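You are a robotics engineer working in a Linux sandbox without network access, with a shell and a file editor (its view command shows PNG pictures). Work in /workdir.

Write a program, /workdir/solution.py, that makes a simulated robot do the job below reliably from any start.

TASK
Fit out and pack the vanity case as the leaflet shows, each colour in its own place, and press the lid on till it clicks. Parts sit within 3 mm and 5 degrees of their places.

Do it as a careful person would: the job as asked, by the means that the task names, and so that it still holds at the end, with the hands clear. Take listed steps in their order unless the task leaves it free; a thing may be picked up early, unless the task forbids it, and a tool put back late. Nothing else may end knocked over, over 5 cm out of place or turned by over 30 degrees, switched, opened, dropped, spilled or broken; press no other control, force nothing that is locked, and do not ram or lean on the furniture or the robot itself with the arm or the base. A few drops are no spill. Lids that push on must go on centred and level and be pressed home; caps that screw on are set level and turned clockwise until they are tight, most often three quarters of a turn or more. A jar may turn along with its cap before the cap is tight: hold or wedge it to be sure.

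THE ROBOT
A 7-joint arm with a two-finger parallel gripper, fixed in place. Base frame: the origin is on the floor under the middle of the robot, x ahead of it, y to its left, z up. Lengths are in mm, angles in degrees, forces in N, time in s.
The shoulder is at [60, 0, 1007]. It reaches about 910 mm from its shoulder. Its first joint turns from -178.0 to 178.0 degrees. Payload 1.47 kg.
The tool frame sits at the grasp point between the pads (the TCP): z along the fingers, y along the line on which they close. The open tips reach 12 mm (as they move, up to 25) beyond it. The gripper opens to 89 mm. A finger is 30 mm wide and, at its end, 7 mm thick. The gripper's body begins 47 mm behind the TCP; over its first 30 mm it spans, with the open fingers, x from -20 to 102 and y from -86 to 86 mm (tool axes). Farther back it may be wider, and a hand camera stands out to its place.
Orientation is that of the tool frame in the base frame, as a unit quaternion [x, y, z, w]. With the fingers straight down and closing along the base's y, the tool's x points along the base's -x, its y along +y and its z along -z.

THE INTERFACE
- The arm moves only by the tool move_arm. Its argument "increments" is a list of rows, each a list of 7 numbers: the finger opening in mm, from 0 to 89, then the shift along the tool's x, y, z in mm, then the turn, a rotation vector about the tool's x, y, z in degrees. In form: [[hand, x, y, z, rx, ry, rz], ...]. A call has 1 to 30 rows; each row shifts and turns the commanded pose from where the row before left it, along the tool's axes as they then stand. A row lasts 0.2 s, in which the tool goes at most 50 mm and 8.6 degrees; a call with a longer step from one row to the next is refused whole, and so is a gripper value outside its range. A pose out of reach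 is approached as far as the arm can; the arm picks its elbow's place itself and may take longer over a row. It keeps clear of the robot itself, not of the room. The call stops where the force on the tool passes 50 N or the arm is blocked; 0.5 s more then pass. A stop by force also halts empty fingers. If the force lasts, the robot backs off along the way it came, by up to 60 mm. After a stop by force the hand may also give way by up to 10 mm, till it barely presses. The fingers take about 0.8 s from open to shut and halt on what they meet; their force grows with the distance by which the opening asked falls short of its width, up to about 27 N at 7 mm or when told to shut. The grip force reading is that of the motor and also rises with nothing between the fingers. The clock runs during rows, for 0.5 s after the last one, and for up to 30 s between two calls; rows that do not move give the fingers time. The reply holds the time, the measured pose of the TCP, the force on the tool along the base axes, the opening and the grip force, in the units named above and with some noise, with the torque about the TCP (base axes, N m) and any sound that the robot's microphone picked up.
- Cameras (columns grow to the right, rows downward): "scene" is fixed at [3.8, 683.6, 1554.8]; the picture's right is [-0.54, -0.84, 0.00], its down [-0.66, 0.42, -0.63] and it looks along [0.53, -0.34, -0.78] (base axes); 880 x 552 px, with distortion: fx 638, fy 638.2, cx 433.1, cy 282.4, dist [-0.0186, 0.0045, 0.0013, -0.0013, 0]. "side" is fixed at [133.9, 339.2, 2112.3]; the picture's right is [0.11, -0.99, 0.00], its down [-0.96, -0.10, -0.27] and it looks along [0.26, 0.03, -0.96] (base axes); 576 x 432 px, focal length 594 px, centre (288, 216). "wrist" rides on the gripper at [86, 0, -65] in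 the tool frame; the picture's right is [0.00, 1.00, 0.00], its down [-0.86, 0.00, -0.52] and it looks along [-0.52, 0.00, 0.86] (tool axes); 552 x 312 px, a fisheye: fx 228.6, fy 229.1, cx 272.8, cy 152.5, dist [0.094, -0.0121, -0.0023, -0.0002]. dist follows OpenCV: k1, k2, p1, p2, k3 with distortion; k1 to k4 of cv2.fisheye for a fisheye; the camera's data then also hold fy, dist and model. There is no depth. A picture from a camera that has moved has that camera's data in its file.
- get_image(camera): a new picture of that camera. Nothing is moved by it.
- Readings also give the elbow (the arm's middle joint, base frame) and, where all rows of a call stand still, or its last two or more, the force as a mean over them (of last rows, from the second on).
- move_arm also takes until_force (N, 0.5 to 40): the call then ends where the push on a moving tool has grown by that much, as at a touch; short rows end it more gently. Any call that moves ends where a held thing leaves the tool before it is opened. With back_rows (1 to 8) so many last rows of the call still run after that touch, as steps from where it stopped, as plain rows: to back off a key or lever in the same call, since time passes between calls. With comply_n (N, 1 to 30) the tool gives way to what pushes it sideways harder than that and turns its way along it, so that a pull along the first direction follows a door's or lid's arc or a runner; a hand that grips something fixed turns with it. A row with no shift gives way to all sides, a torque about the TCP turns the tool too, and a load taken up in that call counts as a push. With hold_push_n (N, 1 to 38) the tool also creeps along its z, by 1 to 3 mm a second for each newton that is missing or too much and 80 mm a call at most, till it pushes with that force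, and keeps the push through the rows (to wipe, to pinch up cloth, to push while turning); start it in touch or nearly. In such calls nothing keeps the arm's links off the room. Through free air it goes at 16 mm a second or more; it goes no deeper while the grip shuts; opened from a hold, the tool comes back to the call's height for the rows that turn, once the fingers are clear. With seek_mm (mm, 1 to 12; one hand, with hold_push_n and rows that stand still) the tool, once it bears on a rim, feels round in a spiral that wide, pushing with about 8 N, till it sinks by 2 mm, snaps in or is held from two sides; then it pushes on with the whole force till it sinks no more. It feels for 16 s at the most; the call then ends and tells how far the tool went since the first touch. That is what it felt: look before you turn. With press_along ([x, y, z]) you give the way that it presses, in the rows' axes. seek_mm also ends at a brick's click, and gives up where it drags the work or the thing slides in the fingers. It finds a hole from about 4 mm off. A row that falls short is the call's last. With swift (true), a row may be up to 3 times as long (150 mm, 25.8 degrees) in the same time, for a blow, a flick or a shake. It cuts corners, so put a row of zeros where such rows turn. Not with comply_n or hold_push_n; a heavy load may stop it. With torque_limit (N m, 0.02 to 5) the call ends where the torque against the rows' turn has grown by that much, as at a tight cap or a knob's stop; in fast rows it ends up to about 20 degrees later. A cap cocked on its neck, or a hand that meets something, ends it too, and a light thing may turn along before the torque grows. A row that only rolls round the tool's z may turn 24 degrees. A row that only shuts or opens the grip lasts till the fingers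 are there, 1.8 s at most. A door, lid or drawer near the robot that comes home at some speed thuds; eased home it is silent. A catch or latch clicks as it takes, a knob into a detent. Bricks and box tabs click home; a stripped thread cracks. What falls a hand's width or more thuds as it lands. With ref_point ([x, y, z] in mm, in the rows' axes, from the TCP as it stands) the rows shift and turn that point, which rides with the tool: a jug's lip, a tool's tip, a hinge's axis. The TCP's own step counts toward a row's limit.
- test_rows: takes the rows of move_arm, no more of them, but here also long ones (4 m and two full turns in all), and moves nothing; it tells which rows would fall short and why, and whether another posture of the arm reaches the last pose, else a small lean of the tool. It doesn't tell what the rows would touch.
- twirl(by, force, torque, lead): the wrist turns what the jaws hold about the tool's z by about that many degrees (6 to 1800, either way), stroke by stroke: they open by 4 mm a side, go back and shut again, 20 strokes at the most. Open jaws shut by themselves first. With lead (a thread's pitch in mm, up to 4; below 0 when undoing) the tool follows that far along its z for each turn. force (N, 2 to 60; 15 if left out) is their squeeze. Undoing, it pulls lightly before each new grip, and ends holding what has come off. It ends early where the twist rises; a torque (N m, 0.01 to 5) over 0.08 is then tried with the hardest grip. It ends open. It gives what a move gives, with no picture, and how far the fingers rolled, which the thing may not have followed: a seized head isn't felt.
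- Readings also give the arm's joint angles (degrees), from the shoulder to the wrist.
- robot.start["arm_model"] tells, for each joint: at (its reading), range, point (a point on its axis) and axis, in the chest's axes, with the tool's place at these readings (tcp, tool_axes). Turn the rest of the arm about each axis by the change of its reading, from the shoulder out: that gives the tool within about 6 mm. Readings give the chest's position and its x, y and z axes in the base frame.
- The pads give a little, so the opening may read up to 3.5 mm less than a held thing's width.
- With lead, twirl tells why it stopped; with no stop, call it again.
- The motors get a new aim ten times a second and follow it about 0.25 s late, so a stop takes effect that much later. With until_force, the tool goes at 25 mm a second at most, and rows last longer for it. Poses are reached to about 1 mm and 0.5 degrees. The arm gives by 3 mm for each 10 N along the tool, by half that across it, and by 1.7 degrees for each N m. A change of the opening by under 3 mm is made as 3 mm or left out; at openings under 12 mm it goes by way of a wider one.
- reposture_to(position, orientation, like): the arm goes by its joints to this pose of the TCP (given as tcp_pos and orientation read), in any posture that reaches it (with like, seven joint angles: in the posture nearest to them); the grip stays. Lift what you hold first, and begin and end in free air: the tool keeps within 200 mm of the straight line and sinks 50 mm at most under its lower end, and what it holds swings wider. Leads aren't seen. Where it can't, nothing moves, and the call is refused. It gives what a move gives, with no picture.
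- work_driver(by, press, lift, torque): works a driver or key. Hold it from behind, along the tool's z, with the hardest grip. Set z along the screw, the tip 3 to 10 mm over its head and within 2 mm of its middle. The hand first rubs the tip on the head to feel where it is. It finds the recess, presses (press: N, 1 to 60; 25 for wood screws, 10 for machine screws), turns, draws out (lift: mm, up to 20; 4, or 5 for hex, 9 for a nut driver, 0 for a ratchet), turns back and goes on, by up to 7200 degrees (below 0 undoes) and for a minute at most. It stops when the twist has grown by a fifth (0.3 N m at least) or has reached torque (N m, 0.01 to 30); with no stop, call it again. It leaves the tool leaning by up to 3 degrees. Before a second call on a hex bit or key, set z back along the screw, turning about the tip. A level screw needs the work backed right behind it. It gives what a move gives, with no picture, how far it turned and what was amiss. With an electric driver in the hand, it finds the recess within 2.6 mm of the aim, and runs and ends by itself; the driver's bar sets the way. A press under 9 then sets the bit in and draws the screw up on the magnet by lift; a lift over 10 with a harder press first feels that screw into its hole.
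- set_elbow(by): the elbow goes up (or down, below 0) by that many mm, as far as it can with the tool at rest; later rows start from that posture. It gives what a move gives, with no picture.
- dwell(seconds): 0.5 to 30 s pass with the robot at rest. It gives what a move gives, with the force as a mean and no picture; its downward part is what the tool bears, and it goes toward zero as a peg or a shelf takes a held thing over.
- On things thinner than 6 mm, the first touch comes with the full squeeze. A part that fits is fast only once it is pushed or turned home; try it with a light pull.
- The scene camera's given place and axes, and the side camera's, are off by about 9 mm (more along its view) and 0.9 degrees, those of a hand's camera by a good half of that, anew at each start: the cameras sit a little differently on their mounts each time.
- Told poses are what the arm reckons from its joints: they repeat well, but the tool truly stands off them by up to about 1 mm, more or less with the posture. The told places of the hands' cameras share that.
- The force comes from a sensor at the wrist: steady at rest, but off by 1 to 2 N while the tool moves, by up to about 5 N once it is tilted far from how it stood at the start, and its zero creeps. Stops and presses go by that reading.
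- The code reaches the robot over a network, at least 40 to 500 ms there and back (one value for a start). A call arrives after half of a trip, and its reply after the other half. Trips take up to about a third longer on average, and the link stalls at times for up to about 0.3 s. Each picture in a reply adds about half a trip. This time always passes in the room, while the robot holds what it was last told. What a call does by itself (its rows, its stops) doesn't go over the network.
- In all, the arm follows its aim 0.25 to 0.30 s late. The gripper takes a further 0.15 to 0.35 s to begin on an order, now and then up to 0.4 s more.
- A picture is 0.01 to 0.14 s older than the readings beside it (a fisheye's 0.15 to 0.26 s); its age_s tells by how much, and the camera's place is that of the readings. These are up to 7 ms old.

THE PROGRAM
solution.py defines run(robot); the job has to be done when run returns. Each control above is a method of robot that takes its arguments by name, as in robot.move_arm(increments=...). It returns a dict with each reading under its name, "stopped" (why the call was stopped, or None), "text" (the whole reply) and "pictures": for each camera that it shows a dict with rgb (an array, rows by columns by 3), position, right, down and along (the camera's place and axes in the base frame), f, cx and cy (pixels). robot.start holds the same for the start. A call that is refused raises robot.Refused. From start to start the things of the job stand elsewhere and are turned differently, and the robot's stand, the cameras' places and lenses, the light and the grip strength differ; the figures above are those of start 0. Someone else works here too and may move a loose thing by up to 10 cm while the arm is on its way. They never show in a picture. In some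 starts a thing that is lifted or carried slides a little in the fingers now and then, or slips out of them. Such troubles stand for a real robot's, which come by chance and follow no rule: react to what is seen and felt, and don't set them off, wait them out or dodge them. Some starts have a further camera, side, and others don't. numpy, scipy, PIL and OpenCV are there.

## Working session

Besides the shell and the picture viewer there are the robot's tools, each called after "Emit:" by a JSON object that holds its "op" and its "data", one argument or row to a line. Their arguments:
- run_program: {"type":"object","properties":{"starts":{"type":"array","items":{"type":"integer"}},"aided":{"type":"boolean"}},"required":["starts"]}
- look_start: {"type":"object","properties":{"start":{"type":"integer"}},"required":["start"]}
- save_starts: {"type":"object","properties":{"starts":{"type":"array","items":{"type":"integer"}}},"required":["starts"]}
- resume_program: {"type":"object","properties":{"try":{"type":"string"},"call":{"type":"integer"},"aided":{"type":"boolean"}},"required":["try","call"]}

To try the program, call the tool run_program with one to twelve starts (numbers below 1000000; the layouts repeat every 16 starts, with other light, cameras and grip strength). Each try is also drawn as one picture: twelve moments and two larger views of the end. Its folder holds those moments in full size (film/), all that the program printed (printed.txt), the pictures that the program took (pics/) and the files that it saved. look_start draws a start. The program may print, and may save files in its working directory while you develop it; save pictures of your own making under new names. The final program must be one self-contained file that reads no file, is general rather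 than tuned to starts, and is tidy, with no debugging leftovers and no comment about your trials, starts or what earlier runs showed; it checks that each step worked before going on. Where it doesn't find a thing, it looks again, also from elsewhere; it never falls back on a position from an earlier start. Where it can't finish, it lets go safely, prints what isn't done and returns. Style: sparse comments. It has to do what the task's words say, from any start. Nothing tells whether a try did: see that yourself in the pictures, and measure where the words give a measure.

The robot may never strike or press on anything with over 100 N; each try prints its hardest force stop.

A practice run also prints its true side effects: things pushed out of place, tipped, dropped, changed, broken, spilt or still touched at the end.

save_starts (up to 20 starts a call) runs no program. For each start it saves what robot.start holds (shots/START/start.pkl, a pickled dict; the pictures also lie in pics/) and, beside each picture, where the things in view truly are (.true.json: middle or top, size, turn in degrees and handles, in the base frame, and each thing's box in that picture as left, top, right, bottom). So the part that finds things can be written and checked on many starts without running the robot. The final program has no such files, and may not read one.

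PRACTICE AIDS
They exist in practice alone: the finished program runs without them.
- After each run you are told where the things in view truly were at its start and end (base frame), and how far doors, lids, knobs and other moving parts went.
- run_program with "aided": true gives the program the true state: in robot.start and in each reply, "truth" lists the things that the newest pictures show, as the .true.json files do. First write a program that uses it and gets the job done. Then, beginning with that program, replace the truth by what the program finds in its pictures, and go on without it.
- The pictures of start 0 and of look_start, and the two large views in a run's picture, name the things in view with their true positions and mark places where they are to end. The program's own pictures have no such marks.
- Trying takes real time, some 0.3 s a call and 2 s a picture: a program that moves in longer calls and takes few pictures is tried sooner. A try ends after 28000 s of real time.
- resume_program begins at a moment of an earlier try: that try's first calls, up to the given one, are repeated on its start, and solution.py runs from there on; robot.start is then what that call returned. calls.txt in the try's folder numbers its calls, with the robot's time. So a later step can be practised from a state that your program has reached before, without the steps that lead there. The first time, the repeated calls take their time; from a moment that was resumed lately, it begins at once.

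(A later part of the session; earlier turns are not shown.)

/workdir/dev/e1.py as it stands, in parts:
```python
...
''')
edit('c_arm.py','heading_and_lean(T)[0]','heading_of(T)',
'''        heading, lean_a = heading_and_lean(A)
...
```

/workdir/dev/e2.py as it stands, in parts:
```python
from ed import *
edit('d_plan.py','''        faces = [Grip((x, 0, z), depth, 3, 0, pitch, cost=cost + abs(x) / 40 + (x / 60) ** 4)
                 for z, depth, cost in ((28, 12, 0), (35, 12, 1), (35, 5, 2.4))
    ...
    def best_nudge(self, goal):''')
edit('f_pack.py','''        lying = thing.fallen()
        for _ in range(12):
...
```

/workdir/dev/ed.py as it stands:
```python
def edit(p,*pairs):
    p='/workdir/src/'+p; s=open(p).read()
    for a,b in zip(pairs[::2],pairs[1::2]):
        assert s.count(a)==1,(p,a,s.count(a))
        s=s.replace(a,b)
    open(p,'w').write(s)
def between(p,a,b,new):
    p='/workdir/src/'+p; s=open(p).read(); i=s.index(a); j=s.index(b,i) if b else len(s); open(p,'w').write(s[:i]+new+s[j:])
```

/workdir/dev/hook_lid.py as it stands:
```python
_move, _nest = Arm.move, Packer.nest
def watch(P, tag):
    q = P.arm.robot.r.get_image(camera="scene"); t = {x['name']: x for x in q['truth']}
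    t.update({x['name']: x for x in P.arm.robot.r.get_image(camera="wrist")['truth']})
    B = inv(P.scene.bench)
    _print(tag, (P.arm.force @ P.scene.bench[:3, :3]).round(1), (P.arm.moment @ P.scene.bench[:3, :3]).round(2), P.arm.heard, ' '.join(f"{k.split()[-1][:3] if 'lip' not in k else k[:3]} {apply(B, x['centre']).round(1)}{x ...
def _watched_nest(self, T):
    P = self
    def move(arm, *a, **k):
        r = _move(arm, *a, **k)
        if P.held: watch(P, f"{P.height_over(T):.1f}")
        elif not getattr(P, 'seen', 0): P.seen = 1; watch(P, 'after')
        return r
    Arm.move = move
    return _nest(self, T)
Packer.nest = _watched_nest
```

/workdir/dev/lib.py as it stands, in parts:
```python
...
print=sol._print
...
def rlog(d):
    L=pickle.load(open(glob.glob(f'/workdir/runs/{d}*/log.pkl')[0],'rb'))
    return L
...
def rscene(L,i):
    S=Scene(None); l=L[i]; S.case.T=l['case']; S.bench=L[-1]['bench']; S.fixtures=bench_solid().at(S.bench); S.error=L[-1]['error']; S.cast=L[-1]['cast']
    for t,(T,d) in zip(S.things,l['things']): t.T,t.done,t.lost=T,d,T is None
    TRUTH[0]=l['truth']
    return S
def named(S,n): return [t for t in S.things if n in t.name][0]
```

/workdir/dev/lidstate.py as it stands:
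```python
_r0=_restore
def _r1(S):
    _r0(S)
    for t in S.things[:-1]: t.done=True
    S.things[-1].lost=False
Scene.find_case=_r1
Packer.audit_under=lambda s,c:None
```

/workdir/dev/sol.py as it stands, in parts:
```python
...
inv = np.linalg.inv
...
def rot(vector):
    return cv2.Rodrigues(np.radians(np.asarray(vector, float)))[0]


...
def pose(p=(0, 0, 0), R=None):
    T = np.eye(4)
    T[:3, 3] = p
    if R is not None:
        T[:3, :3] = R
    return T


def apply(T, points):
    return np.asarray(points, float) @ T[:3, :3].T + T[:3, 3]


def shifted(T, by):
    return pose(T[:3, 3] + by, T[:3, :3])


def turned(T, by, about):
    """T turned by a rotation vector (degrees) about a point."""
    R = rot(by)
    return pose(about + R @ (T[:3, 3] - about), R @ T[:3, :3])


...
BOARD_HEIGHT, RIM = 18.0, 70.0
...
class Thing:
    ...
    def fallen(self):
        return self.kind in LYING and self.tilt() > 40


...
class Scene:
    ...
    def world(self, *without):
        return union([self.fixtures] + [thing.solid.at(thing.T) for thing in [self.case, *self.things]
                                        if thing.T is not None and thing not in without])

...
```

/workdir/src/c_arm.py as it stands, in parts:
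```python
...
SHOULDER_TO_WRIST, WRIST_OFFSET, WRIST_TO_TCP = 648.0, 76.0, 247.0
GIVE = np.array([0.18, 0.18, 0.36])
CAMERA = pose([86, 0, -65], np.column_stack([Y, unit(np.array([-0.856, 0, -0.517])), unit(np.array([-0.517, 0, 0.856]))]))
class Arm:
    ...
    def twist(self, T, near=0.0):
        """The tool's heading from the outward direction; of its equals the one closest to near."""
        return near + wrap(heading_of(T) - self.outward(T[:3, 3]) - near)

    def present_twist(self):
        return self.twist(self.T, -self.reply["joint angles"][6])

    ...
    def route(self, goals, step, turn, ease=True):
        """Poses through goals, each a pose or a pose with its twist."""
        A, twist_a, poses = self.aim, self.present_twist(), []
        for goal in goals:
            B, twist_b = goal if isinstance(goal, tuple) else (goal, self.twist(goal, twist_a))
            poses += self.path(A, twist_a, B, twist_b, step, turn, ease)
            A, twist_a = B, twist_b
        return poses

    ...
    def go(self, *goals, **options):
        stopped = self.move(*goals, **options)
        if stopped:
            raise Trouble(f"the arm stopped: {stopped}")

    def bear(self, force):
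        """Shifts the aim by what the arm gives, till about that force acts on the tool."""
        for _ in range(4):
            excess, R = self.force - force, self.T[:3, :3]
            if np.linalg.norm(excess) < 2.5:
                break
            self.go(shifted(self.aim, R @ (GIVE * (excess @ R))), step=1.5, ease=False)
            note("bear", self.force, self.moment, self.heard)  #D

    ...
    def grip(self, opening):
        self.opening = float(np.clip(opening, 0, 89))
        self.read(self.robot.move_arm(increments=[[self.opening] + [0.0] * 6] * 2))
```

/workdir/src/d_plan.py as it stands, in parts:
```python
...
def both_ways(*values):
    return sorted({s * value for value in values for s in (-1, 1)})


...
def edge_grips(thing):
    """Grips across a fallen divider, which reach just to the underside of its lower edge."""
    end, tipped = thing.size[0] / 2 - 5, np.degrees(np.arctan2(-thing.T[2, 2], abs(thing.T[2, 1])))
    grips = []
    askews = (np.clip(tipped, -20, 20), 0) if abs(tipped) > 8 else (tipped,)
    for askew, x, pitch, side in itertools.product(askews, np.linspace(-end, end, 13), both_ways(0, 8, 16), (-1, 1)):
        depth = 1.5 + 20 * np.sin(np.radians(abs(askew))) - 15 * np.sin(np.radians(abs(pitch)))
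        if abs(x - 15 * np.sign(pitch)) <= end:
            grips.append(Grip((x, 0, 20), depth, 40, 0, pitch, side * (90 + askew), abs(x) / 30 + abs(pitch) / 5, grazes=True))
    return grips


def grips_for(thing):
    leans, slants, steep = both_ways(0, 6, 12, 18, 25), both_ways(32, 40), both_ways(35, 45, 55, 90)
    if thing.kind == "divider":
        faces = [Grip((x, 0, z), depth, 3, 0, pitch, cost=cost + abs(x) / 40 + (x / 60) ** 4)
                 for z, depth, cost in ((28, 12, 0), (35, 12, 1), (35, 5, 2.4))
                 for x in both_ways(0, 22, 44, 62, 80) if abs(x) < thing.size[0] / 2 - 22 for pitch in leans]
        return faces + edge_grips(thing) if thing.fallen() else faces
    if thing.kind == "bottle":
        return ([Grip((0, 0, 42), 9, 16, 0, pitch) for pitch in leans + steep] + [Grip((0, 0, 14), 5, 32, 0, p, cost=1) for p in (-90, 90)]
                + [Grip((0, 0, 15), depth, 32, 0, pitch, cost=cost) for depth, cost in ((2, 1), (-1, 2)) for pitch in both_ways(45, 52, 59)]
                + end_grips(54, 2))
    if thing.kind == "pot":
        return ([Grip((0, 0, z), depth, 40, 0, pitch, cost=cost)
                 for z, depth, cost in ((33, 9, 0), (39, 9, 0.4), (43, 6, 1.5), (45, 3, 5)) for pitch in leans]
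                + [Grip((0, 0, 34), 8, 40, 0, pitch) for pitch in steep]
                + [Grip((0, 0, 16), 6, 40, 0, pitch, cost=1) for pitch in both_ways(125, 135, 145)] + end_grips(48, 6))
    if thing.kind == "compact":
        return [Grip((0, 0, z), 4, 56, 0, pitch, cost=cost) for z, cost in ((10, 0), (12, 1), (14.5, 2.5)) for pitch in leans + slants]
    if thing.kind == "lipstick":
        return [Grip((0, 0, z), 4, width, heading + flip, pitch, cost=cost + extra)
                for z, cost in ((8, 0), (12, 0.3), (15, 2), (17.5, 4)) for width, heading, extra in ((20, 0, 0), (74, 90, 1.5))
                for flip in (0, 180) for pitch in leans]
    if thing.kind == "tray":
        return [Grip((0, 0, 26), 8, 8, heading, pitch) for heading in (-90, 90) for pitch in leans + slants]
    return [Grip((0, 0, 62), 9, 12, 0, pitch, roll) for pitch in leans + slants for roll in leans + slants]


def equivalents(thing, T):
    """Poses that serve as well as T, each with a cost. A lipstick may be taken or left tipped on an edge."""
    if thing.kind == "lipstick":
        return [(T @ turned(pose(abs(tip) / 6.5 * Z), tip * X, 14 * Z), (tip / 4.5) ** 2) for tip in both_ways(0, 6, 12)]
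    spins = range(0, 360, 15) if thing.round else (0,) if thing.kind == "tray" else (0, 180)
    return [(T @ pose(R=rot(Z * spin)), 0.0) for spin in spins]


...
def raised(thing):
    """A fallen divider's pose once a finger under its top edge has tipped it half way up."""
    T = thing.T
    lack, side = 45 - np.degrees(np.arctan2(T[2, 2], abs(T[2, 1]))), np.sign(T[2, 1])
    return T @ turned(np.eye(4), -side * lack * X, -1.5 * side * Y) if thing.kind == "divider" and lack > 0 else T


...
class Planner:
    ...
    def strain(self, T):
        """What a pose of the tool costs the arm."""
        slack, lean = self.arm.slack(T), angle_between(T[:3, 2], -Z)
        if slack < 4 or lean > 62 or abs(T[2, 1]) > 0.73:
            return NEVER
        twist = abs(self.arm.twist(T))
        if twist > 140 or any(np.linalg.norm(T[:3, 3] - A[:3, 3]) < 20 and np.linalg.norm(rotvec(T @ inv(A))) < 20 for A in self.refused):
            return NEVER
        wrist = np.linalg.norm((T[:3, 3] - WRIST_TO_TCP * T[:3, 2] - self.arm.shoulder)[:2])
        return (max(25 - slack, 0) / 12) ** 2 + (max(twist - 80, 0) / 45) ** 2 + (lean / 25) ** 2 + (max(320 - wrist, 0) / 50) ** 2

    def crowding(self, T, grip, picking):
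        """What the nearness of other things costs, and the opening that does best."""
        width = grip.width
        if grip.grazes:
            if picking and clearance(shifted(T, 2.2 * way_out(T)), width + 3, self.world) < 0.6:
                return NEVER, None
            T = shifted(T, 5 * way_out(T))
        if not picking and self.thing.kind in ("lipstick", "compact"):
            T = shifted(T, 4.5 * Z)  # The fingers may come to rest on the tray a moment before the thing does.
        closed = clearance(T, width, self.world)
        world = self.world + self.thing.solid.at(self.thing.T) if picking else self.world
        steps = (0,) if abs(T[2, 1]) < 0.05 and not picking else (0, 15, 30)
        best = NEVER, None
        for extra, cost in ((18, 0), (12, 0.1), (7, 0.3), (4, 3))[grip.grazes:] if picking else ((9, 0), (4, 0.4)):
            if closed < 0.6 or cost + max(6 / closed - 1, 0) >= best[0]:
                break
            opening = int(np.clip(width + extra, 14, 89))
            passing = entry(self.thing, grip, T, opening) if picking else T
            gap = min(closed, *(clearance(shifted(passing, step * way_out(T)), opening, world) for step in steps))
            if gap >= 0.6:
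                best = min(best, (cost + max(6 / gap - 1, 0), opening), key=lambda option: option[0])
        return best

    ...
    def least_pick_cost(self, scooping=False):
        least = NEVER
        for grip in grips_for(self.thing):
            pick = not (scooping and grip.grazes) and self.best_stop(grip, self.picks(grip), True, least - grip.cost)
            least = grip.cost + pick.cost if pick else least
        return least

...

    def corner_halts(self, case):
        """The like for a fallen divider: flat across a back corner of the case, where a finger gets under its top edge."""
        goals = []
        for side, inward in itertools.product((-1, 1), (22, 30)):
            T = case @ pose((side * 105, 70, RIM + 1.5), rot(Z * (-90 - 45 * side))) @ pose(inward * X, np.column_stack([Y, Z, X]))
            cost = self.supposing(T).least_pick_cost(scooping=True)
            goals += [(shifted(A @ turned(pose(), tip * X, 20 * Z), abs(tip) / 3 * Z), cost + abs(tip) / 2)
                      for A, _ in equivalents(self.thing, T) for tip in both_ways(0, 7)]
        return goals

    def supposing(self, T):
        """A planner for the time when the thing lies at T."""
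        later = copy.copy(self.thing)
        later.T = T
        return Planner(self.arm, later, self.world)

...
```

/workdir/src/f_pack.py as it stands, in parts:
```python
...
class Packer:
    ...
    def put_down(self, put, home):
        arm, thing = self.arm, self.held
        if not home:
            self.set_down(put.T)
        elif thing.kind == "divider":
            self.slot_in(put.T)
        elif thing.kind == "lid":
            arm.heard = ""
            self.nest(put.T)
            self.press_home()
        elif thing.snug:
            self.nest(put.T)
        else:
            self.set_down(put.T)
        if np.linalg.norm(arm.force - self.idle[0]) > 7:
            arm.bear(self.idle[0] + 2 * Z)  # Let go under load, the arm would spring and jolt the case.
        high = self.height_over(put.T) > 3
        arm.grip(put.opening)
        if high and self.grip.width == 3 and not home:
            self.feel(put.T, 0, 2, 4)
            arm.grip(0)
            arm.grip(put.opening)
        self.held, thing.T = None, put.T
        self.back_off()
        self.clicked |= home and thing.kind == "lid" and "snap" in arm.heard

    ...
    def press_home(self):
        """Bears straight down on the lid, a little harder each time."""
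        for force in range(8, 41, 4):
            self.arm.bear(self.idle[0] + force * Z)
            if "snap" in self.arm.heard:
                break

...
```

Emit:
{"op": "resume_program", "data": {
  "try": "021_start111",
  "call": 560,
  "aided": true
}}

```text
start 111: the program ran to its end; ended at 1271 s after 107 calls; force stops 0; side effects: none; picture: runs/023_start111/film.png
truly, at the start (base frame, mm): long divider middle [549.0, 336.0, 778.0], turned -45.0 degrees; short divider middle [465.0, 363.0, 778.0], turned -45.0 degrees; short divider middle [576.0, 253.0, 778.0], turned -45.0 degrees; red mini polish bottle middle [369.0, 531.0, 785.0], turned -45.0 degrees; purple mini polish bottle middle [450.0, 476.0, 785.0], turned -39.0 degrees; teal mini polish bottle middle [329.0, 463.0, 785.0], turned 7.0 degrees; green travel pot middle [412.0, 332.0, 782.0], turned -152.0 degrees; blue travel pot middle [366.0, 399.0, 782.0], turned 137.0 degrees; yellow travel pot middle [209.0, 581.0, 759.0], turned 47.0 degrees; lift-out tray middle [446.0, 653.0, 775.0], turned 147.0 degrees; black square lipstick middle [496.0, 250.0, 768.0], turned 88.0 degrees; orange square lipstick middle [647.0, 112.0, 768.0], turned -70.0 degrees; silver square lipstick middle [573.0, 163.0, 768.0], turned 118.0 degrees; bronzer compact middle [785.0, 36.0, 760.0], turned 12.0 degrees; vanity case lid middle [791.0, 225.0, 793.0], turned -50.0 degrees; vanity case work board middle [591.0, 379.0, 755.0], turned -45.0 degrees
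truly, at the end (base frame, mm): lift-out tray middle [634.0, 421.0, 837.0], turned -46.0 degrees; black square lipstick middle [631.0, 488.0, 834.0], turned -46.0 degrees; orange square lipstick middle [597.0, 458.0, 834.0], turned -46.0 degrees; silver square lipstick middle [567.0, 427.0, 834.0], turned -46.0 degrees; bronzer compact middle [672.0, 380.0, 832.0], turned 93.0 degrees; vanity case lid middle [634.0, 421.0, 863.0], turned -47.0 degrees; vanity case middle [634.0, 421.0, 793.0], turned -46.0 degrees; vanity case work board middle [591.0, 379.0, 755.0], turned -45.0 degrees; vanity case leaflet middle [899.0, 524.0, 873.0], turned -50.0 degrees
d [  0.4  -0.5 106.4] cas [ 0.4 -0.5 35.4]
1.3 [-1.2 -0.6 10.5] [ 0.01 -0.49  0.12]  bla [-50.5  44.8  76.4] ora [-51.9  -0.5  76.4] sil [-50.5 -44.3  76.4] lid [  0.4  -0.5 106.4] cas [ 0.4 -0.5 35.4]
1.2 [-1.  -1.1 11.9] [ 0.01 -0.45  0.14]  bla [-50.5  44.8  76.4] ora [-51.9  -0.5  76.4] sil [-50.5 -44.3  76.4] lid [  0.4  -0.5 106.4] cas [ 0.4 -0.5 35.4]
1.2 [-1.4 -1.7 13. ] [ 0.01 -0.47  0.13]  bla [-50.5  44.8  76.4] ora [-51.2   0.2  76.4] sil [-50.5 -44.3  76.4] lid [  0.4  -0.5 106.4] cas [ 0.4 -0.5 35.4]
1.2 [-1.4 -2.7 15.1] [-0.04 -0.4   0.13]  bla [-50.5  44.8  76.4] ora [-51.2   0.2  76.4] sil [-50.5 -44.3  76.4] lid [  0.4  -0.5 106.4] cas [ 0.4 -0.5 35.4]
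1.1 [-1.7 -2.7 15. ] [ 0.01 -0.42  0.12]  bla [-50.5  44.8  76.4] ora [-51.2   0.2  76.4] sil [-50.5 -44.3  76.4] lid [  0.4  -0.5 106.4] cas [ 0.4 -0.5 35.4]
1.2 [-0.1 -1.8 16.1] [ 0.01 -0.22  0.29]  bla [-50.5  44.8  76.4] ora [-51.2   0.2  76.4] sil [-50.5 -44.3  76.4] lid [  0.4  -0.5 106.4] cas [ 0.4 -0.5 35.4]
1.2 [-0.7 -1.1 16.3] [-0.03 -0.34  0.41]  bla [-49.8  45.5  76.4] ora [-51.2   0.2  76.4] sil [-50.5 -44.3  76.4] lid [  0.4  -0.5 106.4] cas [ 0.4 -0.5 35.4]
1.0 [-0.8 -2.8 18.4] [ 0.06 -0.35  0.7 ]  bla [-49.8  45.5  76.4] ora [-51.2   0.2  76.4] sil [-51.2 -43.6  76.4] lid [  0.4  -0.5 106.4] cas [-0.3  0.2 35.4]
0.2 [-1.2 -3.7 19.1] [ 0.05 -0.46  0.71] snap bla [-49.8  45.5  76.4] ora [-51.2   0.2  76.4] sil [-51.2 -43.6  76.4] lid [ -0.3   0.2 105.4] cas [-0.3  0.2 35.4]
0.0 [-0.5 -0.9 17.9] [ 0.05 -0.36  0.94] snap bla [-49.8  45.5  76.4] ora [-51.2   0.2  76.4] sil [-51.2 -43.6  76.4] lid [ -0.3   0.2 105.4] cas [-0.3  0.2 35.4]
-0.0 [ 1.3  5.2 10.5] [ 0.16 -0.39  0.96] snap bla [-49.8  45.5  76.4] ora [-51.2   0.2  76.4] sil [-51.2 -43.6  76.4] lid [ -0.3   0.2 105.4] cas [-0.3  0.2 35.4]
-0.0 [2.1 8.1 6.1] [ 0.18 -0.45  0.94] snap bla [-49.8  45.5  76.4] ora [-51.9   1.   76.4] sil [-51.2 -43.6  76.4] lid [ -0.3   0.2 105.4] cas [-0.3  0.2 35.4]
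0.2 [0.4 4.2 5.6] [ 0.08 -0.28  1.03] snap bla [-49.8  45.5  76.4] ora [-51.9   1.   76.4] sil [-51.2 -43.6  76.4] lid [ -0.3   0.2 105.4] cas [-0.3  0.2 35.4]
0.2 [0.8 6.  3.4] [ 0.07 -0.41  1.03] snap bla [-49.8  45.5  76.4] ora [-51.9   1.   76.4] sil [-51.2 -43.6  76.4] lid [ -0.3   0.2 105.4] cas [-0.3  0.2 35.4]
after [-0.2  0.4 -0.5] [-0.01 -0.04  0.01] snap bla [-49.8  45.5  76.4] ora [-52.6   0.2  76.4] sil [-51.9 -42.9  76.4] lid [ -0.3   0.2 105.4] cas [-0.3  0.2 35.4]
The case is packed and its lid has clicked home.
```

```bash
cd /workdir/dev && python3 - <<'E'
from ed import *
edit('c_arm.py',
'''        A, twist_a, poses = self.aim, self.present_twist(), []
''','''        A, twist_a, poses = self.aim, self.twist(self.aim, self.present_twist()), []
''',
'''    def bear(self, force):
        """Shifts the aim by what the arm gives, till about that force acts on the tool."""
        for _ in range(4):
            excess, R = self.force - force, self.T[:3, :3]
            if np.linalg.norm(excess) < 2.5:
                break
            self.go(shifted(self.aim, R @ (GIVE * (excess @ R))), step=1.5, ease=False)
''','''    def bear(self, push, force, moment):
        """Moves the aim by what the arm gives, till it pushes straight down that much harder than at some readings."""
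        for _ in range(4):
            excess, R = self.force - force - push * Z, self.T[:3, :3]
            if np.linalg.norm(excess) < 2.5:
                break
            yielded = turned(self.aim, GIVE_IN_TURN * (self.moment - moment), self.aim[:3, 3])
            self.go(shifted(yielded, R @ (GIVE * (excess @ R))), step=1.5, ease=False)
''',
'''GIVE = np.array([0.18, 0.18, 0.36])''','''GIVE, GIVE_IN_TURN = np.array([0.2, 0.2, 0.4]), 1.2''')
edit('f_pack.py','self.arm.bear(self.idle[0] + force * Z)','self.arm.bear(push, *self.idle)','for force in range(8, 41, 4):','for push in range(10, 41, 5):',
'arm.bear(self.idle[0] + 2 * Z)','arm.bear(2, *self.idle)')
E
sed -i 's/_print(tag/note(tag/' hook_lid.py; python3 mkresume.py 021_start111 122 lidstate.py hook_lid.py
```

```text
2078 solution.py
call 560
```

Emit:
{"op": "resume_program", "data": {
  "try": "021_start111",
  "call": 560,
  "aided": true
}}

```text
start 111: the program ran to its end; ended at 1252 s after 85 calls; force stops 0; side effects: none; picture: runs/024_start111/film.png
truly, at the start (base frame, mm): long divider middle [549.0, 336.0, 778.0], turned -45.0 degrees; short divider middle [465.0, 363.0, 778.0], turned -45.0 degrees; short divider middle [576.0, 253.0, 778.0], turned -45.0 degrees; red mini polish bottle middle [369.0, 531.0, 785.0], turned -45.0 degrees; purple mini polish bottle middle [450.0, 476.0, 785.0], turned -39.0 degrees; teal mini polish bottle middle [329.0, 463.0, 785.0], turned 7.0 degrees; green travel pot middle [412.0, 332.0, 782.0], turned -152.0 degrees; blue travel pot middle [366.0, 399.0, 782.0], turned 137.0 degrees; yellow travel pot middle [209.0, 581.0, 759.0], turned 47.0 degrees; lift-out tray middle [446.0, 653.0, 775.0], turned 147.0 degrees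; black square lipstick middle [496.0, 250.0, 768.0], turned 88.0 degrees; orange square lipstick middle [647.0, 112.0, 768.0], turned -70.0 degrees; silver square lipstick middle [573.0, 163.0, 768.0], turned 118.0 degrees; bronzer compact middle [785.0, 36.0, 760.0], turned 12.0 degrees; vanity case lid middle [791.0, 225.0, 793.0], turned -50.0 degrees; vanity case work board middle [591.0, 379.0, 755.0], turned -45.0 degrees
truly, at the end (base frame, mm): lift-out tray middle [633.0, 420.0, 837.0], turned -45.0 degrees; black square lipstick middle [630.0, 487.0, 834.0], turned -45.0 degrees; orange square lipstick middle [597.0, 456.0, 834.0], turned -45.0 degrees; silver square lipstick middle [567.0, 425.0, 834.0], turned -45.0 degrees; bronzer compact middle [673.0, 380.0, 832.0], turned 94.0 degrees; vanity case lid middle [633.0, 420.0, 863.0], turned -45.0 degrees; vanity case middle [633.0, 420.0, 793.0], turned -45.0 degrees; vanity case work board middle [591.0, 379.0, 755.0], turned -45.0 degrees; vanity case leaflet middle [899.0, 524.0, 873.0], turned -50.0 degrees
The case is packed and its lid has clicked home.
```

```bash
cd /workdir; cut -c1-200 runs/024_start111/notes.txt | grep -v " bear "
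```

```text
1154.5 p-1  plan 0.93 (0.00 0.47 0.46 30 21)
1159.7 p0   recheck lid 1.34 0.74 471 0.60 err [ 0.5  0.1 -0.9] yaw 180 tilt 0
1166.9 p0   take lid 11.90 [ 0.83 -0.94  0.09] [-0.6  0.3 -0.5] [ 31.  61. -25.  54.  18.  53.  64.]
1166.9 p1   in hand 1.19 1.19 0.67 412 [-0.59  0.03  0.13] [ 0.03  0.15 -0.08] 11.90 err [ 1.  -0.8 -1. ] yaw -0 tilt 0
1178.1 p2   in hand 1.16 1.16 0.62 403 [-0.3   0.02 -0.32] [-0.19  0.23 -0.02] 11.90 err [ 0.3 -0.3 -0.7] yaw -0 tilt 0
1178.1 p2   case loose 0.00 0
1178.1 p2   case 0.00 0 [ 1.07 -0.87 -0.  ] -0.07
1185.8 p2   13.7 [-0.4  0.2 -3. ] [-0.01 -0.06  0.01]  bla [-49.8  44.1  76.4] ora [-50.5  -0.5  76.4] sil [-50.5 -44.3  76.4] lid [  1.1  -1.2 118.4] cas [ 0.4 -0.5 35.4]
1190.7 p2   1.8 [-0.5 -0.1  1.4] [-0.06 -0.08 -0.01]  bla [-49.8  44.1  76.4] ora [-51.2  -1.2  76.4] sil [-50.5 -44.3  76.4] lid [  0.4  -0.5 106.4] cas [ 0.4 -0.5 35.4]
1190.7 p2   feel -1 False 1.78 [-0.49 -0.07  1.4 ] [-0.06 -0.08 -0.01]
1193.0 p2   1.8 [-0.6 -0.1  4.3] [-0.11 -0.08 -0.01]  bla [-49.8  44.1  76.4] ora [-51.2  -1.2  76.4] sil [-50.5 -44.3  76.4] lid [  0.4  -0.5 106.4] cas [ 0.4 -0.5 35.4]
1195.0 p2   1.8 [-0.5 -0.9  5.6] [-0.12 -0.05  0.  ]  bla [-49.8  44.1  76.4] ora [-51.2  -1.2  76.4] sil [-50.5 -44.3  76.4] lid [  0.4  -0.5 106.4] cas [ 0.4 -0.5 35.4]
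1197.3 p2   1.7 [-1.8 -4.9  9.2] [-0.04 -0.04 -0.02]  bla [-49.8  44.1  76.4] ora [-51.2  -1.2  76.4] sil [-50.5 -44.3  76.4] lid [ -0.3   0.2 106.4] cas [ 0.4 -0.5 35.4]
1199.3 p2   1.7 [-1.4 -2.5  9.7] [-0.05 -0.05 -0.02]  bla [-49.8  44.1  76.4] ora [-51.2  -1.2  76.4] sil [-50.5 -44.3  76.4] lid [ -0.3   0.2 106.4] cas [ 0.4 -0.5 35.4]
1201.4 p2   1.7 [-0.6 -0.6  9.1] [-0.05 -0.06 -0.01]  bla [-49.8  44.1  76.4] ora [-51.2  -1.2  76.4] sil [-50.5 -44.3  76.4] lid [ -0.3   0.2 106.4] cas [ 0.4 -0.5 35.4]
1203.4 p2   1.7 [-0.6 -0.8 10.1] [-0.08 -0.05  0.  ]  bla [-49.8  44.1  76.4] ora [-51.9  -0.5  76.4] sil [-50.5 -44.3  76.4] lid [ -0.3   0.2 106.4] cas [ 0.4 -0.5 35.4]
1206.0 p2   1.6 [-1.2 -1.3 13.1] [-0.04 -0.05  0.1 ]  bla [-49.8  44.1  76.4] ora [-51.9  -0.5  76.4] sil [-50.5 -44.3  76.4] lid [ -0.3   0.2 106.4] cas [ 0.4 -0.5 35.4]
1208.1 p2   1.6 [-1.6 -1.6 14.3] [-0.05 -0.09  0.  ]  bla [-49.8  44.1  76.4] ora [-51.9  -0.5  76.4] sil [-50.5 -44.3  76.4] lid [ -0.3   0.2 106.4] cas [ 0.4 -0.5 35.4]
1210.3 p2   1.5 [-1.3 -1.8 15.4] [-0.08 -0.03  0.01]  bla [-49.8  44.1  76.4] ora [-51.9  -0.5  76.4] sil [-50.5 -44.3  76.4] lid [ -0.3   0.2 106.4] cas [ 0.4 -0.5 35.4]
1212.3 p2   1.5 [-0.6 -0.7 16.2] [-0.04 -0.04  0.03]  bla [-50.5  44.8  76.4] ora [-51.9  -0.5  76.4] sil [-50.5 -44.3  76.4] lid [ -0.3   0.2 106.4] cas [ 0.4 -0.5 35.4]
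1212.3 p2   REPLY None snap 11.90 [630.3 419.5 905. ] False
1214.6 p2   0.4 [-2.  -4.2 17.7] [ 0.01 -0.12 -0.04] snap bla [-50.5  44.8  76.4] ora [-51.2   0.2  76.4] sil [-50.5 -44.3  76.4] lid [ -0.3   0.2 105.4] cas [ 0.4 -0.5 35.4]
1217.0 p2   0.4 [-1.3 -0.1 17.8] [-0.04 -0.12 -0.02] snap bla [-50.5  44.8  76.4] ora [-51.2   0.2  76.4] sil [-50.5 -44.3  76.4] lid [ -0.3   0.2 105.4] cas [-0.3  0.2 35.4]
1219.3 p2   0.4 [-1.7 -1.8 20.2] [ 0.02 -0.09 -0.04] snap bla [-50.5  44.8  76.4] ora [-51.2   0.2  76.4] sil [-50.5 -44.3  76.4] lid [ -0.3   0.2 105.4] cas [-0.3  0.2 35.4]
1221.4 p2   0.3 [-1.6 -2.3 21.4] [-0.02 -0.06  0.  ] snap bla [-50.5  44.8  76.4] ora [-51.2   0.2  76.4] sil [-50.5 -44.3  76.4] lid [ -0.3   0.2 105.4] cas [-0.3  0.2 35.4]
1224.4 p2   0.3 [ 1.3  6.6 10.4] [ 0.25 -0.11  0.03] snap bla [-49.8  44.1  76.4] ora [-51.9  -0.5  76.4] sil [-50.5 -44.3  76.4] lid [  0.4  -0.5 105.4] cas [ 0.4 -0.5 35.4]
1226.9 p2   0.3 [2.1 7.  6.7] [0.06 0.11 0.17] snap bla [-49.8  44.1  76.4] ora [-51.2  -1.2  76.4] sil [-50.5 -44.3  76.4] lid [  0.4  -0.5 105.4] cas [ 0.4 -0.5 35.4]
1229.2 p2   0.5 [1.1 4.4 3.9] [ 0.23 -0.07  0.09] snap bla [-49.8  44.1  76.4] ora [-51.2  -1.2  76.4] sil [-50.5 -44.3  76.4] lid [ -0.3  -1.2 105.4] cas [-0.3 -1.2 35.4]
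1231.5 p2   0.5 [0.9 5.2 2.9] [ 0.23 -0.1   0.03] snap bla [-49.8  44.1  76.4] ora [-51.2  -1.2  76.4] sil [-50.5 -44.3  76.4] lid [ -0.3  -1.2 105.4] cas [-0.3 -1.2 35.4]
1237.7 p2   after [-0.4  0.1 -0.7] [ 0.04 -0.08  0.  ] snap bla [-49.8  44.1  76.4] ora [-51.2  -1.2  76.4] sil [-50.5 -44.3  76.4] lid [ -0.3  -1.2 105.4] cas [-0.3 -1.2 35.4]
1247.4 p4   case loose 0.00 0
1247.4 p4   case 0.00 0 [ 1.07 -0.87 -0.  ] -0.07
1247.4 p4   inspect lid 0.67 1.23 1162 [-0.48  0.14  0.47] [0.67 0.2 ] err [ 0.9  0.2 -1. ] yaw -0 tilt 0
1247.4 p4   PRINT lid: in place
1251.9 p4   PRINT The case is packed and its lid has clicked home.
cpu 5
```

```bash
cd /workdir/dev && python3 - <<'E'
from ed import *
edit('d_plan.py',
'''    """A fallen divider's pose once a finger under its top edge has tipped it half way up."""''',
'''    """A fallen divider's pose once a finger under its top edge has tipped it up a little."""''',
'lack, side = 45 - np.degrees','lack, side = 30 - np.degrees',
'abs(T[2, 1]) > 0.73','abs(T[2, 1]) > 0.88',
'''    askews = (np.clip(tipped, -20, 20), 0) if abs(tipped) > 8 else (tipped,)
''','''    askews = (np.clip(tipped, -10, 10), 0) if abs(tipped) > 8 else (tipped,)
''',
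'''        return faces + edge_grips(thing) if thing.fallen() else faces''',
'''        return [grip for grip in faces if grip.pinch[2] < 18] + edge_grips(thing) if thing.fallen() else faces''',
'''((18, 0), (12, 0.1), (7, 0.3), (4, 3))[grip.grazes:]''','''((18, 0), (28, 0.1), (12, 0.1), (7, 0.3), (4, 3))[2 * grip.grazes:]''')
between('d_plan.py','    def corner_halts(self, case):','    def supposing(','''    def corner_halts(self, case):
        """The like for a fallen divider: flat on a corner of the case, where a finger gets under its top edge."""
        found = []
        for x, y, heading in itertools.product((-96, 96), (-61, 61), range(-180, 1, 15)):
            T = case @ pose((x, y, RIM + 1.5), rot(Z * heading)) @ pose(-20 * X, np.column_stack([Y, Z, X]))
            found.append((self.supposing(T).least_pick_cost(scooping=True), T))
        return [(shifted(A @ turned(pose(), tip * X, 20 * Z), abs(tip) / 3 * Z), cost + abs(tip) / 2)
                for cost, T in sorted(found, key=lambda place: place[0])[:16]
                for A, _ in equivalents(self.thing, T) for tip in both_ways(0, 7)]

''')
E
cat > t27.py <<'E'
from lib import *
class A(Arm):
    def __init__(s): s.shoulder=np.array([60,0,1007.])
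for run in sys.argv[1:]:
  L=rlog(run); S=rscene(L,11); print(run,apply(inv(S.bench),[60,0,0]).round())
  for name in ('long','left'):
    th=named(S,name); P=Planner(A(),th,S.world(th)); t0=time.time(); rows=[]
    for x,y in itertools.product((-96,96),(-61,61)):
        c=[P.supposing(S.case.T @ pose((x, y, RIM + 1.5), rot(Z * h)) @ pose(-20 * X, np.column_stack([Y, Z, X]))).least_pick_cost(scooping=True) for h in range(-210,31,15)]
        print(name,x,y,' '.join(f'{v:4.0f}' if v<99 else '   .' for v in c))
    print(time.time()-t0)
E
export OMP_NUM_THREADS=1; python3 t27.py 021_start111 014_start53 015_start48
```

```text
021_start111 [-109. -703. -758.]
long -96 -61   11   10    9    8    8    9    9    9    8    9    9    9    8    8    9    9    .
long -96 61    .   14    .    9    9    8    8    8    8    9   10    8    .    9    9   15    .
long 96 -61   10    9    8    8    8    9    9    9    8    8    8    8    8    8    9    .    .
long 96 61    .    9    8    9   13    8   10    9    8    8    8    9    .    .    .    .    .
57.301047563552856
left -96 -61   11    .    9    8    8    8    9    9    8    8    8    8    8    9    9    9    .
left -96 61    .    .    .    9    9    8    8    8    8    9   10    8    .    9    9    .    .
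left 96 -61   10    9    8    9    8    9    9    9    8    8    8    8    8    8    9    .    .
left 96 61    .    9    8    9   13    8   10    9    8    8    8    9    .    .    .    .    .
31.288734197616577
014_start53 [-157. -504. -757.]
long -96 -61    8    8    9   10    9    8    9   10   12    9    9    9    8    8    8    9   10
long -96 61    9    8    8    8    8    8    8    8    8    9   10    8   10    9    8    9    9
long 96 -61   10    9    8    8    8    9    9    9    8    8    8    8    8    8    8    8    9
long 96 61    9    8    8    9   10    8   10    9    8    8    8    8    8    9   10   13    .
59.53269863128662
left -96 -61    8    8    9   10    9    8    9   13   12    9    9    8    8    9    8    9   10
left -96 61    9    8    8    8    8    8    8    8    8    9   10    8   10    9    8    9    9
left 96 -61   10    9    8    9    8    9    9    9    8    8    8    8    8    8    8    8    9
left 96 61    9    8    8    9   10    8   10    9    8    8    8    8    8    9   10    .    .
38.673731088638306
015_start48 [-108. -702. -757.]
long -96 -61    9    9    8    8    8    8    8    8    8    9    9    9    8    8    9    9    .
long -96 61    .   13    .    9    9    8    8    8    8    9   10    8    .    9    9   15    .
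long 96 -61   10    9    8    8    8    9    9    9    8    8    8    8    8    8    9   15    .
long 96 61    .    9    8    9   13    8   10    9    8    8    8    9    .    .    .    .    .
59.80238151550293
left -96 -61    9    9    8    8    8    8    8    8    8    8    8    8    8    9    9    9    .
left -96 61    .    .    .    9    9    8    8    8    8    9   10    8    .    9    9    .    .
left 96 -61   10    9    8    9    8    9    9    9    8    8    8    8    8    8    9    .    .
left 96 61    .    9    8    9   13    8   10    9    8    8    8    9    .    .    .    .    .
42.29632234573364
```

```bash
cd /workdir; grep -h "locate .*divider" runs/01[3-8]*/notes.txt runs/021*/notes.txt | awk '$2=="p10"' | grep -o '\[[^]]*\]' | sed -n '1~2p' | tr '\n' ' '; echo; grep -h "recheck .*divider" runs/01[3-8]*/notes.txt runs/021*/notes.txt | sed 's/.*divider //' | awk '{printf "%s ", $1}'; echo; grep -h "locate" runs/01[3-8]*/notes.txt runs/021*/notes.txt | grep -v divider | awk '$2!="p10"' | sed 's/.*locate //' | cut -c1-70 | sort | awk '{printf "%s | ", $0}' | cut -c1-5000
```

```text
[1.24] [1.5] [1.62] [1.27] [1.46] [1.46] [1.27] [1.6] [1.63] [1.27] [1.43] [1.47] [1.37] [1.41] [1.46] [1.35] [1.37] [1.4] [1.35] [1.39] [1.47] [1.42] [1.4] [1.43] [1.44] [1.44] [1.5] [1.4] [1.41] [1.46] [1.36] [1.31] [1.41] [1.41] [1.24] [1.42] [1.31] [1.47] [1.52] [1.37] [1.47] [1.49] [1.41] [1.31] [1.52] [1.39] [1.46] [1.49] [1.4] [1.31] [1.39] [1.43] [1.35] [1.45] [1.39] [1.45] [1.48] [1.4] [1.32] [1.47] [1.43] [1.35] [1.47] [1.39] [1.31] [1.38] [1.41] [1.27] [1.38] [1.41] [1.42] [1.49] [1.43] [1.42] [1.42] [1.31] [1.26] [1.35] 
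1.66 1.79 1.78 1.77 1.75 1.45 1.59 1.55 1.48 1.55 1.49 1.47 1.48 1.68 1.70 1.60 1.78 1.64 0.06 0.01 1.74 1.73 1.78 1.69 1.73 1.88 1.56 1.50 1.45 1.52 1.43 1.67 1.57 1.74 1.70 1.62 1.43 1.65 1.66 1.68 1.59 1.83 1.82 1.67 1.77 1.82 1.70 1.68 1.67 1.39 1.73 1.70 1.86 1.74 1.68 1.67 1.71 1.71 1.63 1.73 1.72 1.67 1.77 1.47 1.55 1.73 1.67 1.70 1.43 1.82 1.71 1.72 1.69 1.68 1.79 1.89 1.91 1.88 1.90 1.89 1.89 1.94 1.94 1.74 1.72 1.78 1.52 1.80 1.67 1.76 1.74 1.76 1.73 1.75 1.69 1.47 1.47 1.67 1.42 1.48 1.61 1.56 1.75 1.68 1.82 1.83 1.79 1.62 1.84 1.79 1.12 1.78 1.48 1.70 1.55 1.83 1.59 1.55 1.33 1.33 1.59 1.77 1.52 1.52 1.47 1.52 1.51 1.50 1.75 1.62 1.27 1.66 1.64 1.73 1.90 1.43 1.47 1.82 1.59 0.26 1.61 0.92 0.76 1.21 1.85 1.39 1.64 1.71 1.67 
black lipstick [ 0.64  0.94  0.9  -0.04 -0.06 -0.06 -7.09] err [-7.3   | black lipstick [ 1.04  0.39  0.19  0.14  0.06 -0.22] err [-0.   2.   0 | black lipstick [0.63 1.17 0.76] err [-0.3 -1.3  0.3] yaw 0 tilt 0 | black lipstick [0.96 1.01 1.01] err [ 1.5 -0.3  1.8] yaw -0 tilt 0 | black lipstick [1.04 1.04 1.01] err [ 0.4  0.4 -0.6] yaw -0 tilt 0 | black lipstick [1.04 1.18 1.07] err [-1.1  0.9  3.8] yaw 1 tilt 0 | black lipstick [1.07 0.99 0.33] err [-0.4  1.  -0.5] yaw 1 tilt 27 | black lipstick [1.12] err [ 0.6 -0.8  2.1] yaw -0 tilt 0 | blue pot [1.1  1.12 1.1 ] err [-1.9 -0.4  0.3] yaw -107 tilt 0 | blue pot [1.12] err [0.4 0.4 1.4] yaw -42 tilt 0 | blue pot [1.13] err [-0.3  0.5  0.7] yaw 44 tilt 0 | blue pot [1.13] err [-0.6  0.5  0.3] yaw -67 tilt 0 | blue pot [1.14] err [-0.6 -0.3  0.9] yaw -152 tilt 0 | compact [-2.77  1.06  1.05] err [-0.4 -0.2 -1.6] yaw -79 tilt 180 | compact [-6.34  1.54  1.52] err [ 0.6 -0.7 -0.2] yaw 54 tilt 0 | compact [0.01 1.6  1.59] err [ 0.5 -0.5 -0.1] yaw 40 tilt 0 | compact [1.34] err [ 1.2 -0.1  0.8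] yaw -26 tilt 0 | compact [1.3] err [ 0.8 -0.   0.8] yaw 53 tilt 0 | compact [1.53] err [ 0.3  0.1 -0.1] yaw -111 tilt 32 | compact [1.55] err [ 0.4  0.  -0.7] yaw -112 tilt 32 | green pot [-0.64  0.95  0.8 ] err [-0.3  1.  -0.8] yaw -179 tilt 88 | green pot [0.95 0.95 0.92] err [-0.8 -0.1  0.6] yaw -99 tilt 0 | green pot [0.95 1.   0.99] err [-1.6  0.4  0.4] yaw 112 tilt 0 | green pot [1.11] err [-1.8  0.1  1.2] yaw -155 tilt 0 | green pot [1.18] err [-0.2 -0.4  1.7] yaw 146 tilt 0 | lid [0.56 1.31 1.31] err [ 0.2 -0.1 -0.4] yaw 180 tilt 8 | lid [1.28] err [ 0.3 -1.3 -0.8] yaw -0 tilt 0 | lid [1.38] err [ 1.6 -0.2  0.8] yaw 180 tilt 7 | lid [1.38] err [ 1.8 -0.2  0.9] yaw 180 tilt 7 | lid [1.39] err [ 1.5 -0.2  1.1] yaw 180 tilt 7 | lid [1.39] err [ 1.6 -0.2  1. ] yaw 180 tilt 7 | lid [1.39] err [ 1.7 -0.3  0.4] yaw 180 tilt 7 | lid [1.3] err [ 1.1  0.3 -0.8] yaw 180 tilt 0 | lid [1.41] err [ 1.7 -0.2  0.7] yaw 180 tilt 7 | lid [1.4] err [ 1.4 -0.3  1.2] yaw 180 tilt 7 | lid [1.4] err [ 1.5 -0.3  0.8] yaw 180 tilt 7 | lid [1.4] err [ 1.6 -0.4  0.8] yaw 180 tilt 7 | orange lipstick [0.01 0.71 0.68] err [343.4 -32.3 -33.4] yaw -55 tilt  | orange lipstick [0.04 0.35 0.28] err [19.1 -1.5 30.3] yaw 41 tilt 0 | orange lipstick [0.04 0.37 0.37] err [20.5 -3.5 31.6] yaw 42 tilt 0 | orange lipstick [0.04 0.41 0.4 ] err [31.7 -2.9 32.4] yaw 42 tilt 0 | orange lipstick [0.04 0.47 0.43] err [31.1 -2.9 33.4] yaw 43 tilt 0 | orange lipstick [0.04 0.54 0.5 ] err [-451.8  -60.     1.6] yaw -32 ti | orange lipstick [0.04 0.63 0.31] err [-436.4  -55.9    4.6] yaw 137 ti | orange lipstick [0.05 0.48 0.48] err [-37.6 -11.2  32.9] yaw -138 tilt | orange lipstick [0.05 0.55 0.39] err [-436.6  -61.9    3.1] yaw 145 ti | orange lipstick [0.06 0.36 0.36] err [23.8 -6.9 29.6] yaw 42 tilt 0 | orange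 lipstick [0.06 0.44 0.4 ] err [35.5 -2.6 32.9] yaw 43 tilt 0 | orange lipstick [0.06 0.49 0.46] err [-436.3  -61.7    4. ] yaw -34 ti | orange lipstick [1.17] err [-0.8 -0.8  0.6] yaw 1 tilt 0 | orange lipstick [1.23] err [-1.4 -2.1  1. ] yaw -0 tilt 0 | orange lipstick [1.34] err [ 0.1 -1.   2.3] yaw -0 tilt 0 | purple bottle [0.01 1.34] err [ 0.5  0.9 -1.6] yaw 164 tilt 0 | purple bottle [0.12 1.21] err [-0.8  1.   0.3] yaw -156 tilt 0 | red bottle [-5.11  1.45  1.44] err [-0.5 -0.2  1.7] yaw 173 tilt 0 | silver lipstick [ 1.01  0.99  0.59  0.18  0.   -1.46 -5.54] err [0.4 1 | silver lipstick [0.89 0.72 0.63] err [-0.  -0.9 -0.4] yaw 0 tilt 0 | teal bottle [-6.41  0.81] err [-1.  16.7 15.8] yaw -163 tilt 103 | teal bottle [-6.44  1.18] err [0.1 1.5 3.3] yaw -170 tilt 103 | teal bottle [-6.46  0.63  0.04] err [ 0.9 13.9 19.5] yaw 139 tilt 103 | teal bottle [-6.46  0.7   0.65] err [-0.9 14.4 17.3] yaw 132 tilt 103 | teal bottle [-6.46  0.79] err [ 0.1 14.4 17.1] yaw -145 tilt 103 | teal bottle [0.47 1.09] err [0.5 1.1 2.6] yaw -165 tilt 103 | teal bottle [0.54 1.05] err [0.1 2.1 2.6] yaw -165 tilt 103 | teal bottle [0.54 1.08] err [-0.   1.4  2.5] yaw -165 tilt 103 | tray [ 0.23  1.48 -0.03 -0.15] err [-0.8  0.8  1.1] yaw 0 tilt 0 | tray [1.34] err [ 1.4 -0.3 -0.3] yaw 1 tilt 0 | tray [1.43] err [1.2 0.2 0.2] yaw -0 tilt 0 | tray [1.45] err [1.  1.  1.4] yaw 0 tilt 0 | tray [1.5] err [-0.2  0.   1.5] yaw 0 tilt 0 | tray [1.5] err [0.3 0.6 1.3] yaw 0 tilt 0 | tray [1.5] err [0.7 0.3 0.1] yaw 0 tilt 0 | yellow pot [ 0.76  1.15  0.54  0.47  0.3  -0.73 -5.58] err [-0.8  0.8  | yellow pot [1.12] err [ 0.9 -0.8  0.5] yaw 45 tilt 0 | yellow pot [1.19] err [-0.5  1.   0.6] yaw 97 tilt 0 | yellow pot [1.21] err [-0.3  0.9  0.3] yaw 101 tilt 0 | yellow pot [1.21] err [-0.4  0.8  0.8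] yaw 77 tilt 0 | yellow pot [1.21] err [-0.5  0.8  0.7] yaw 75 tilt 0 | yellow pot [1.21] err [-0.6  0.6  0.3] yaw 105 tilt 0 | yellow pot [1.21] err [-0.7  0.8  0.3] yaw 97 tilt 0 | yellow pot [1.22] err [-0.1  0.7  0.9] yaw 69 tilt 0 | yellow pot [1.22] err [-0.5  0.6  0.8] yaw 80 tilt 0 | yellow pot [1.22] err [0.1 0.8 0.4] yaw 99
```

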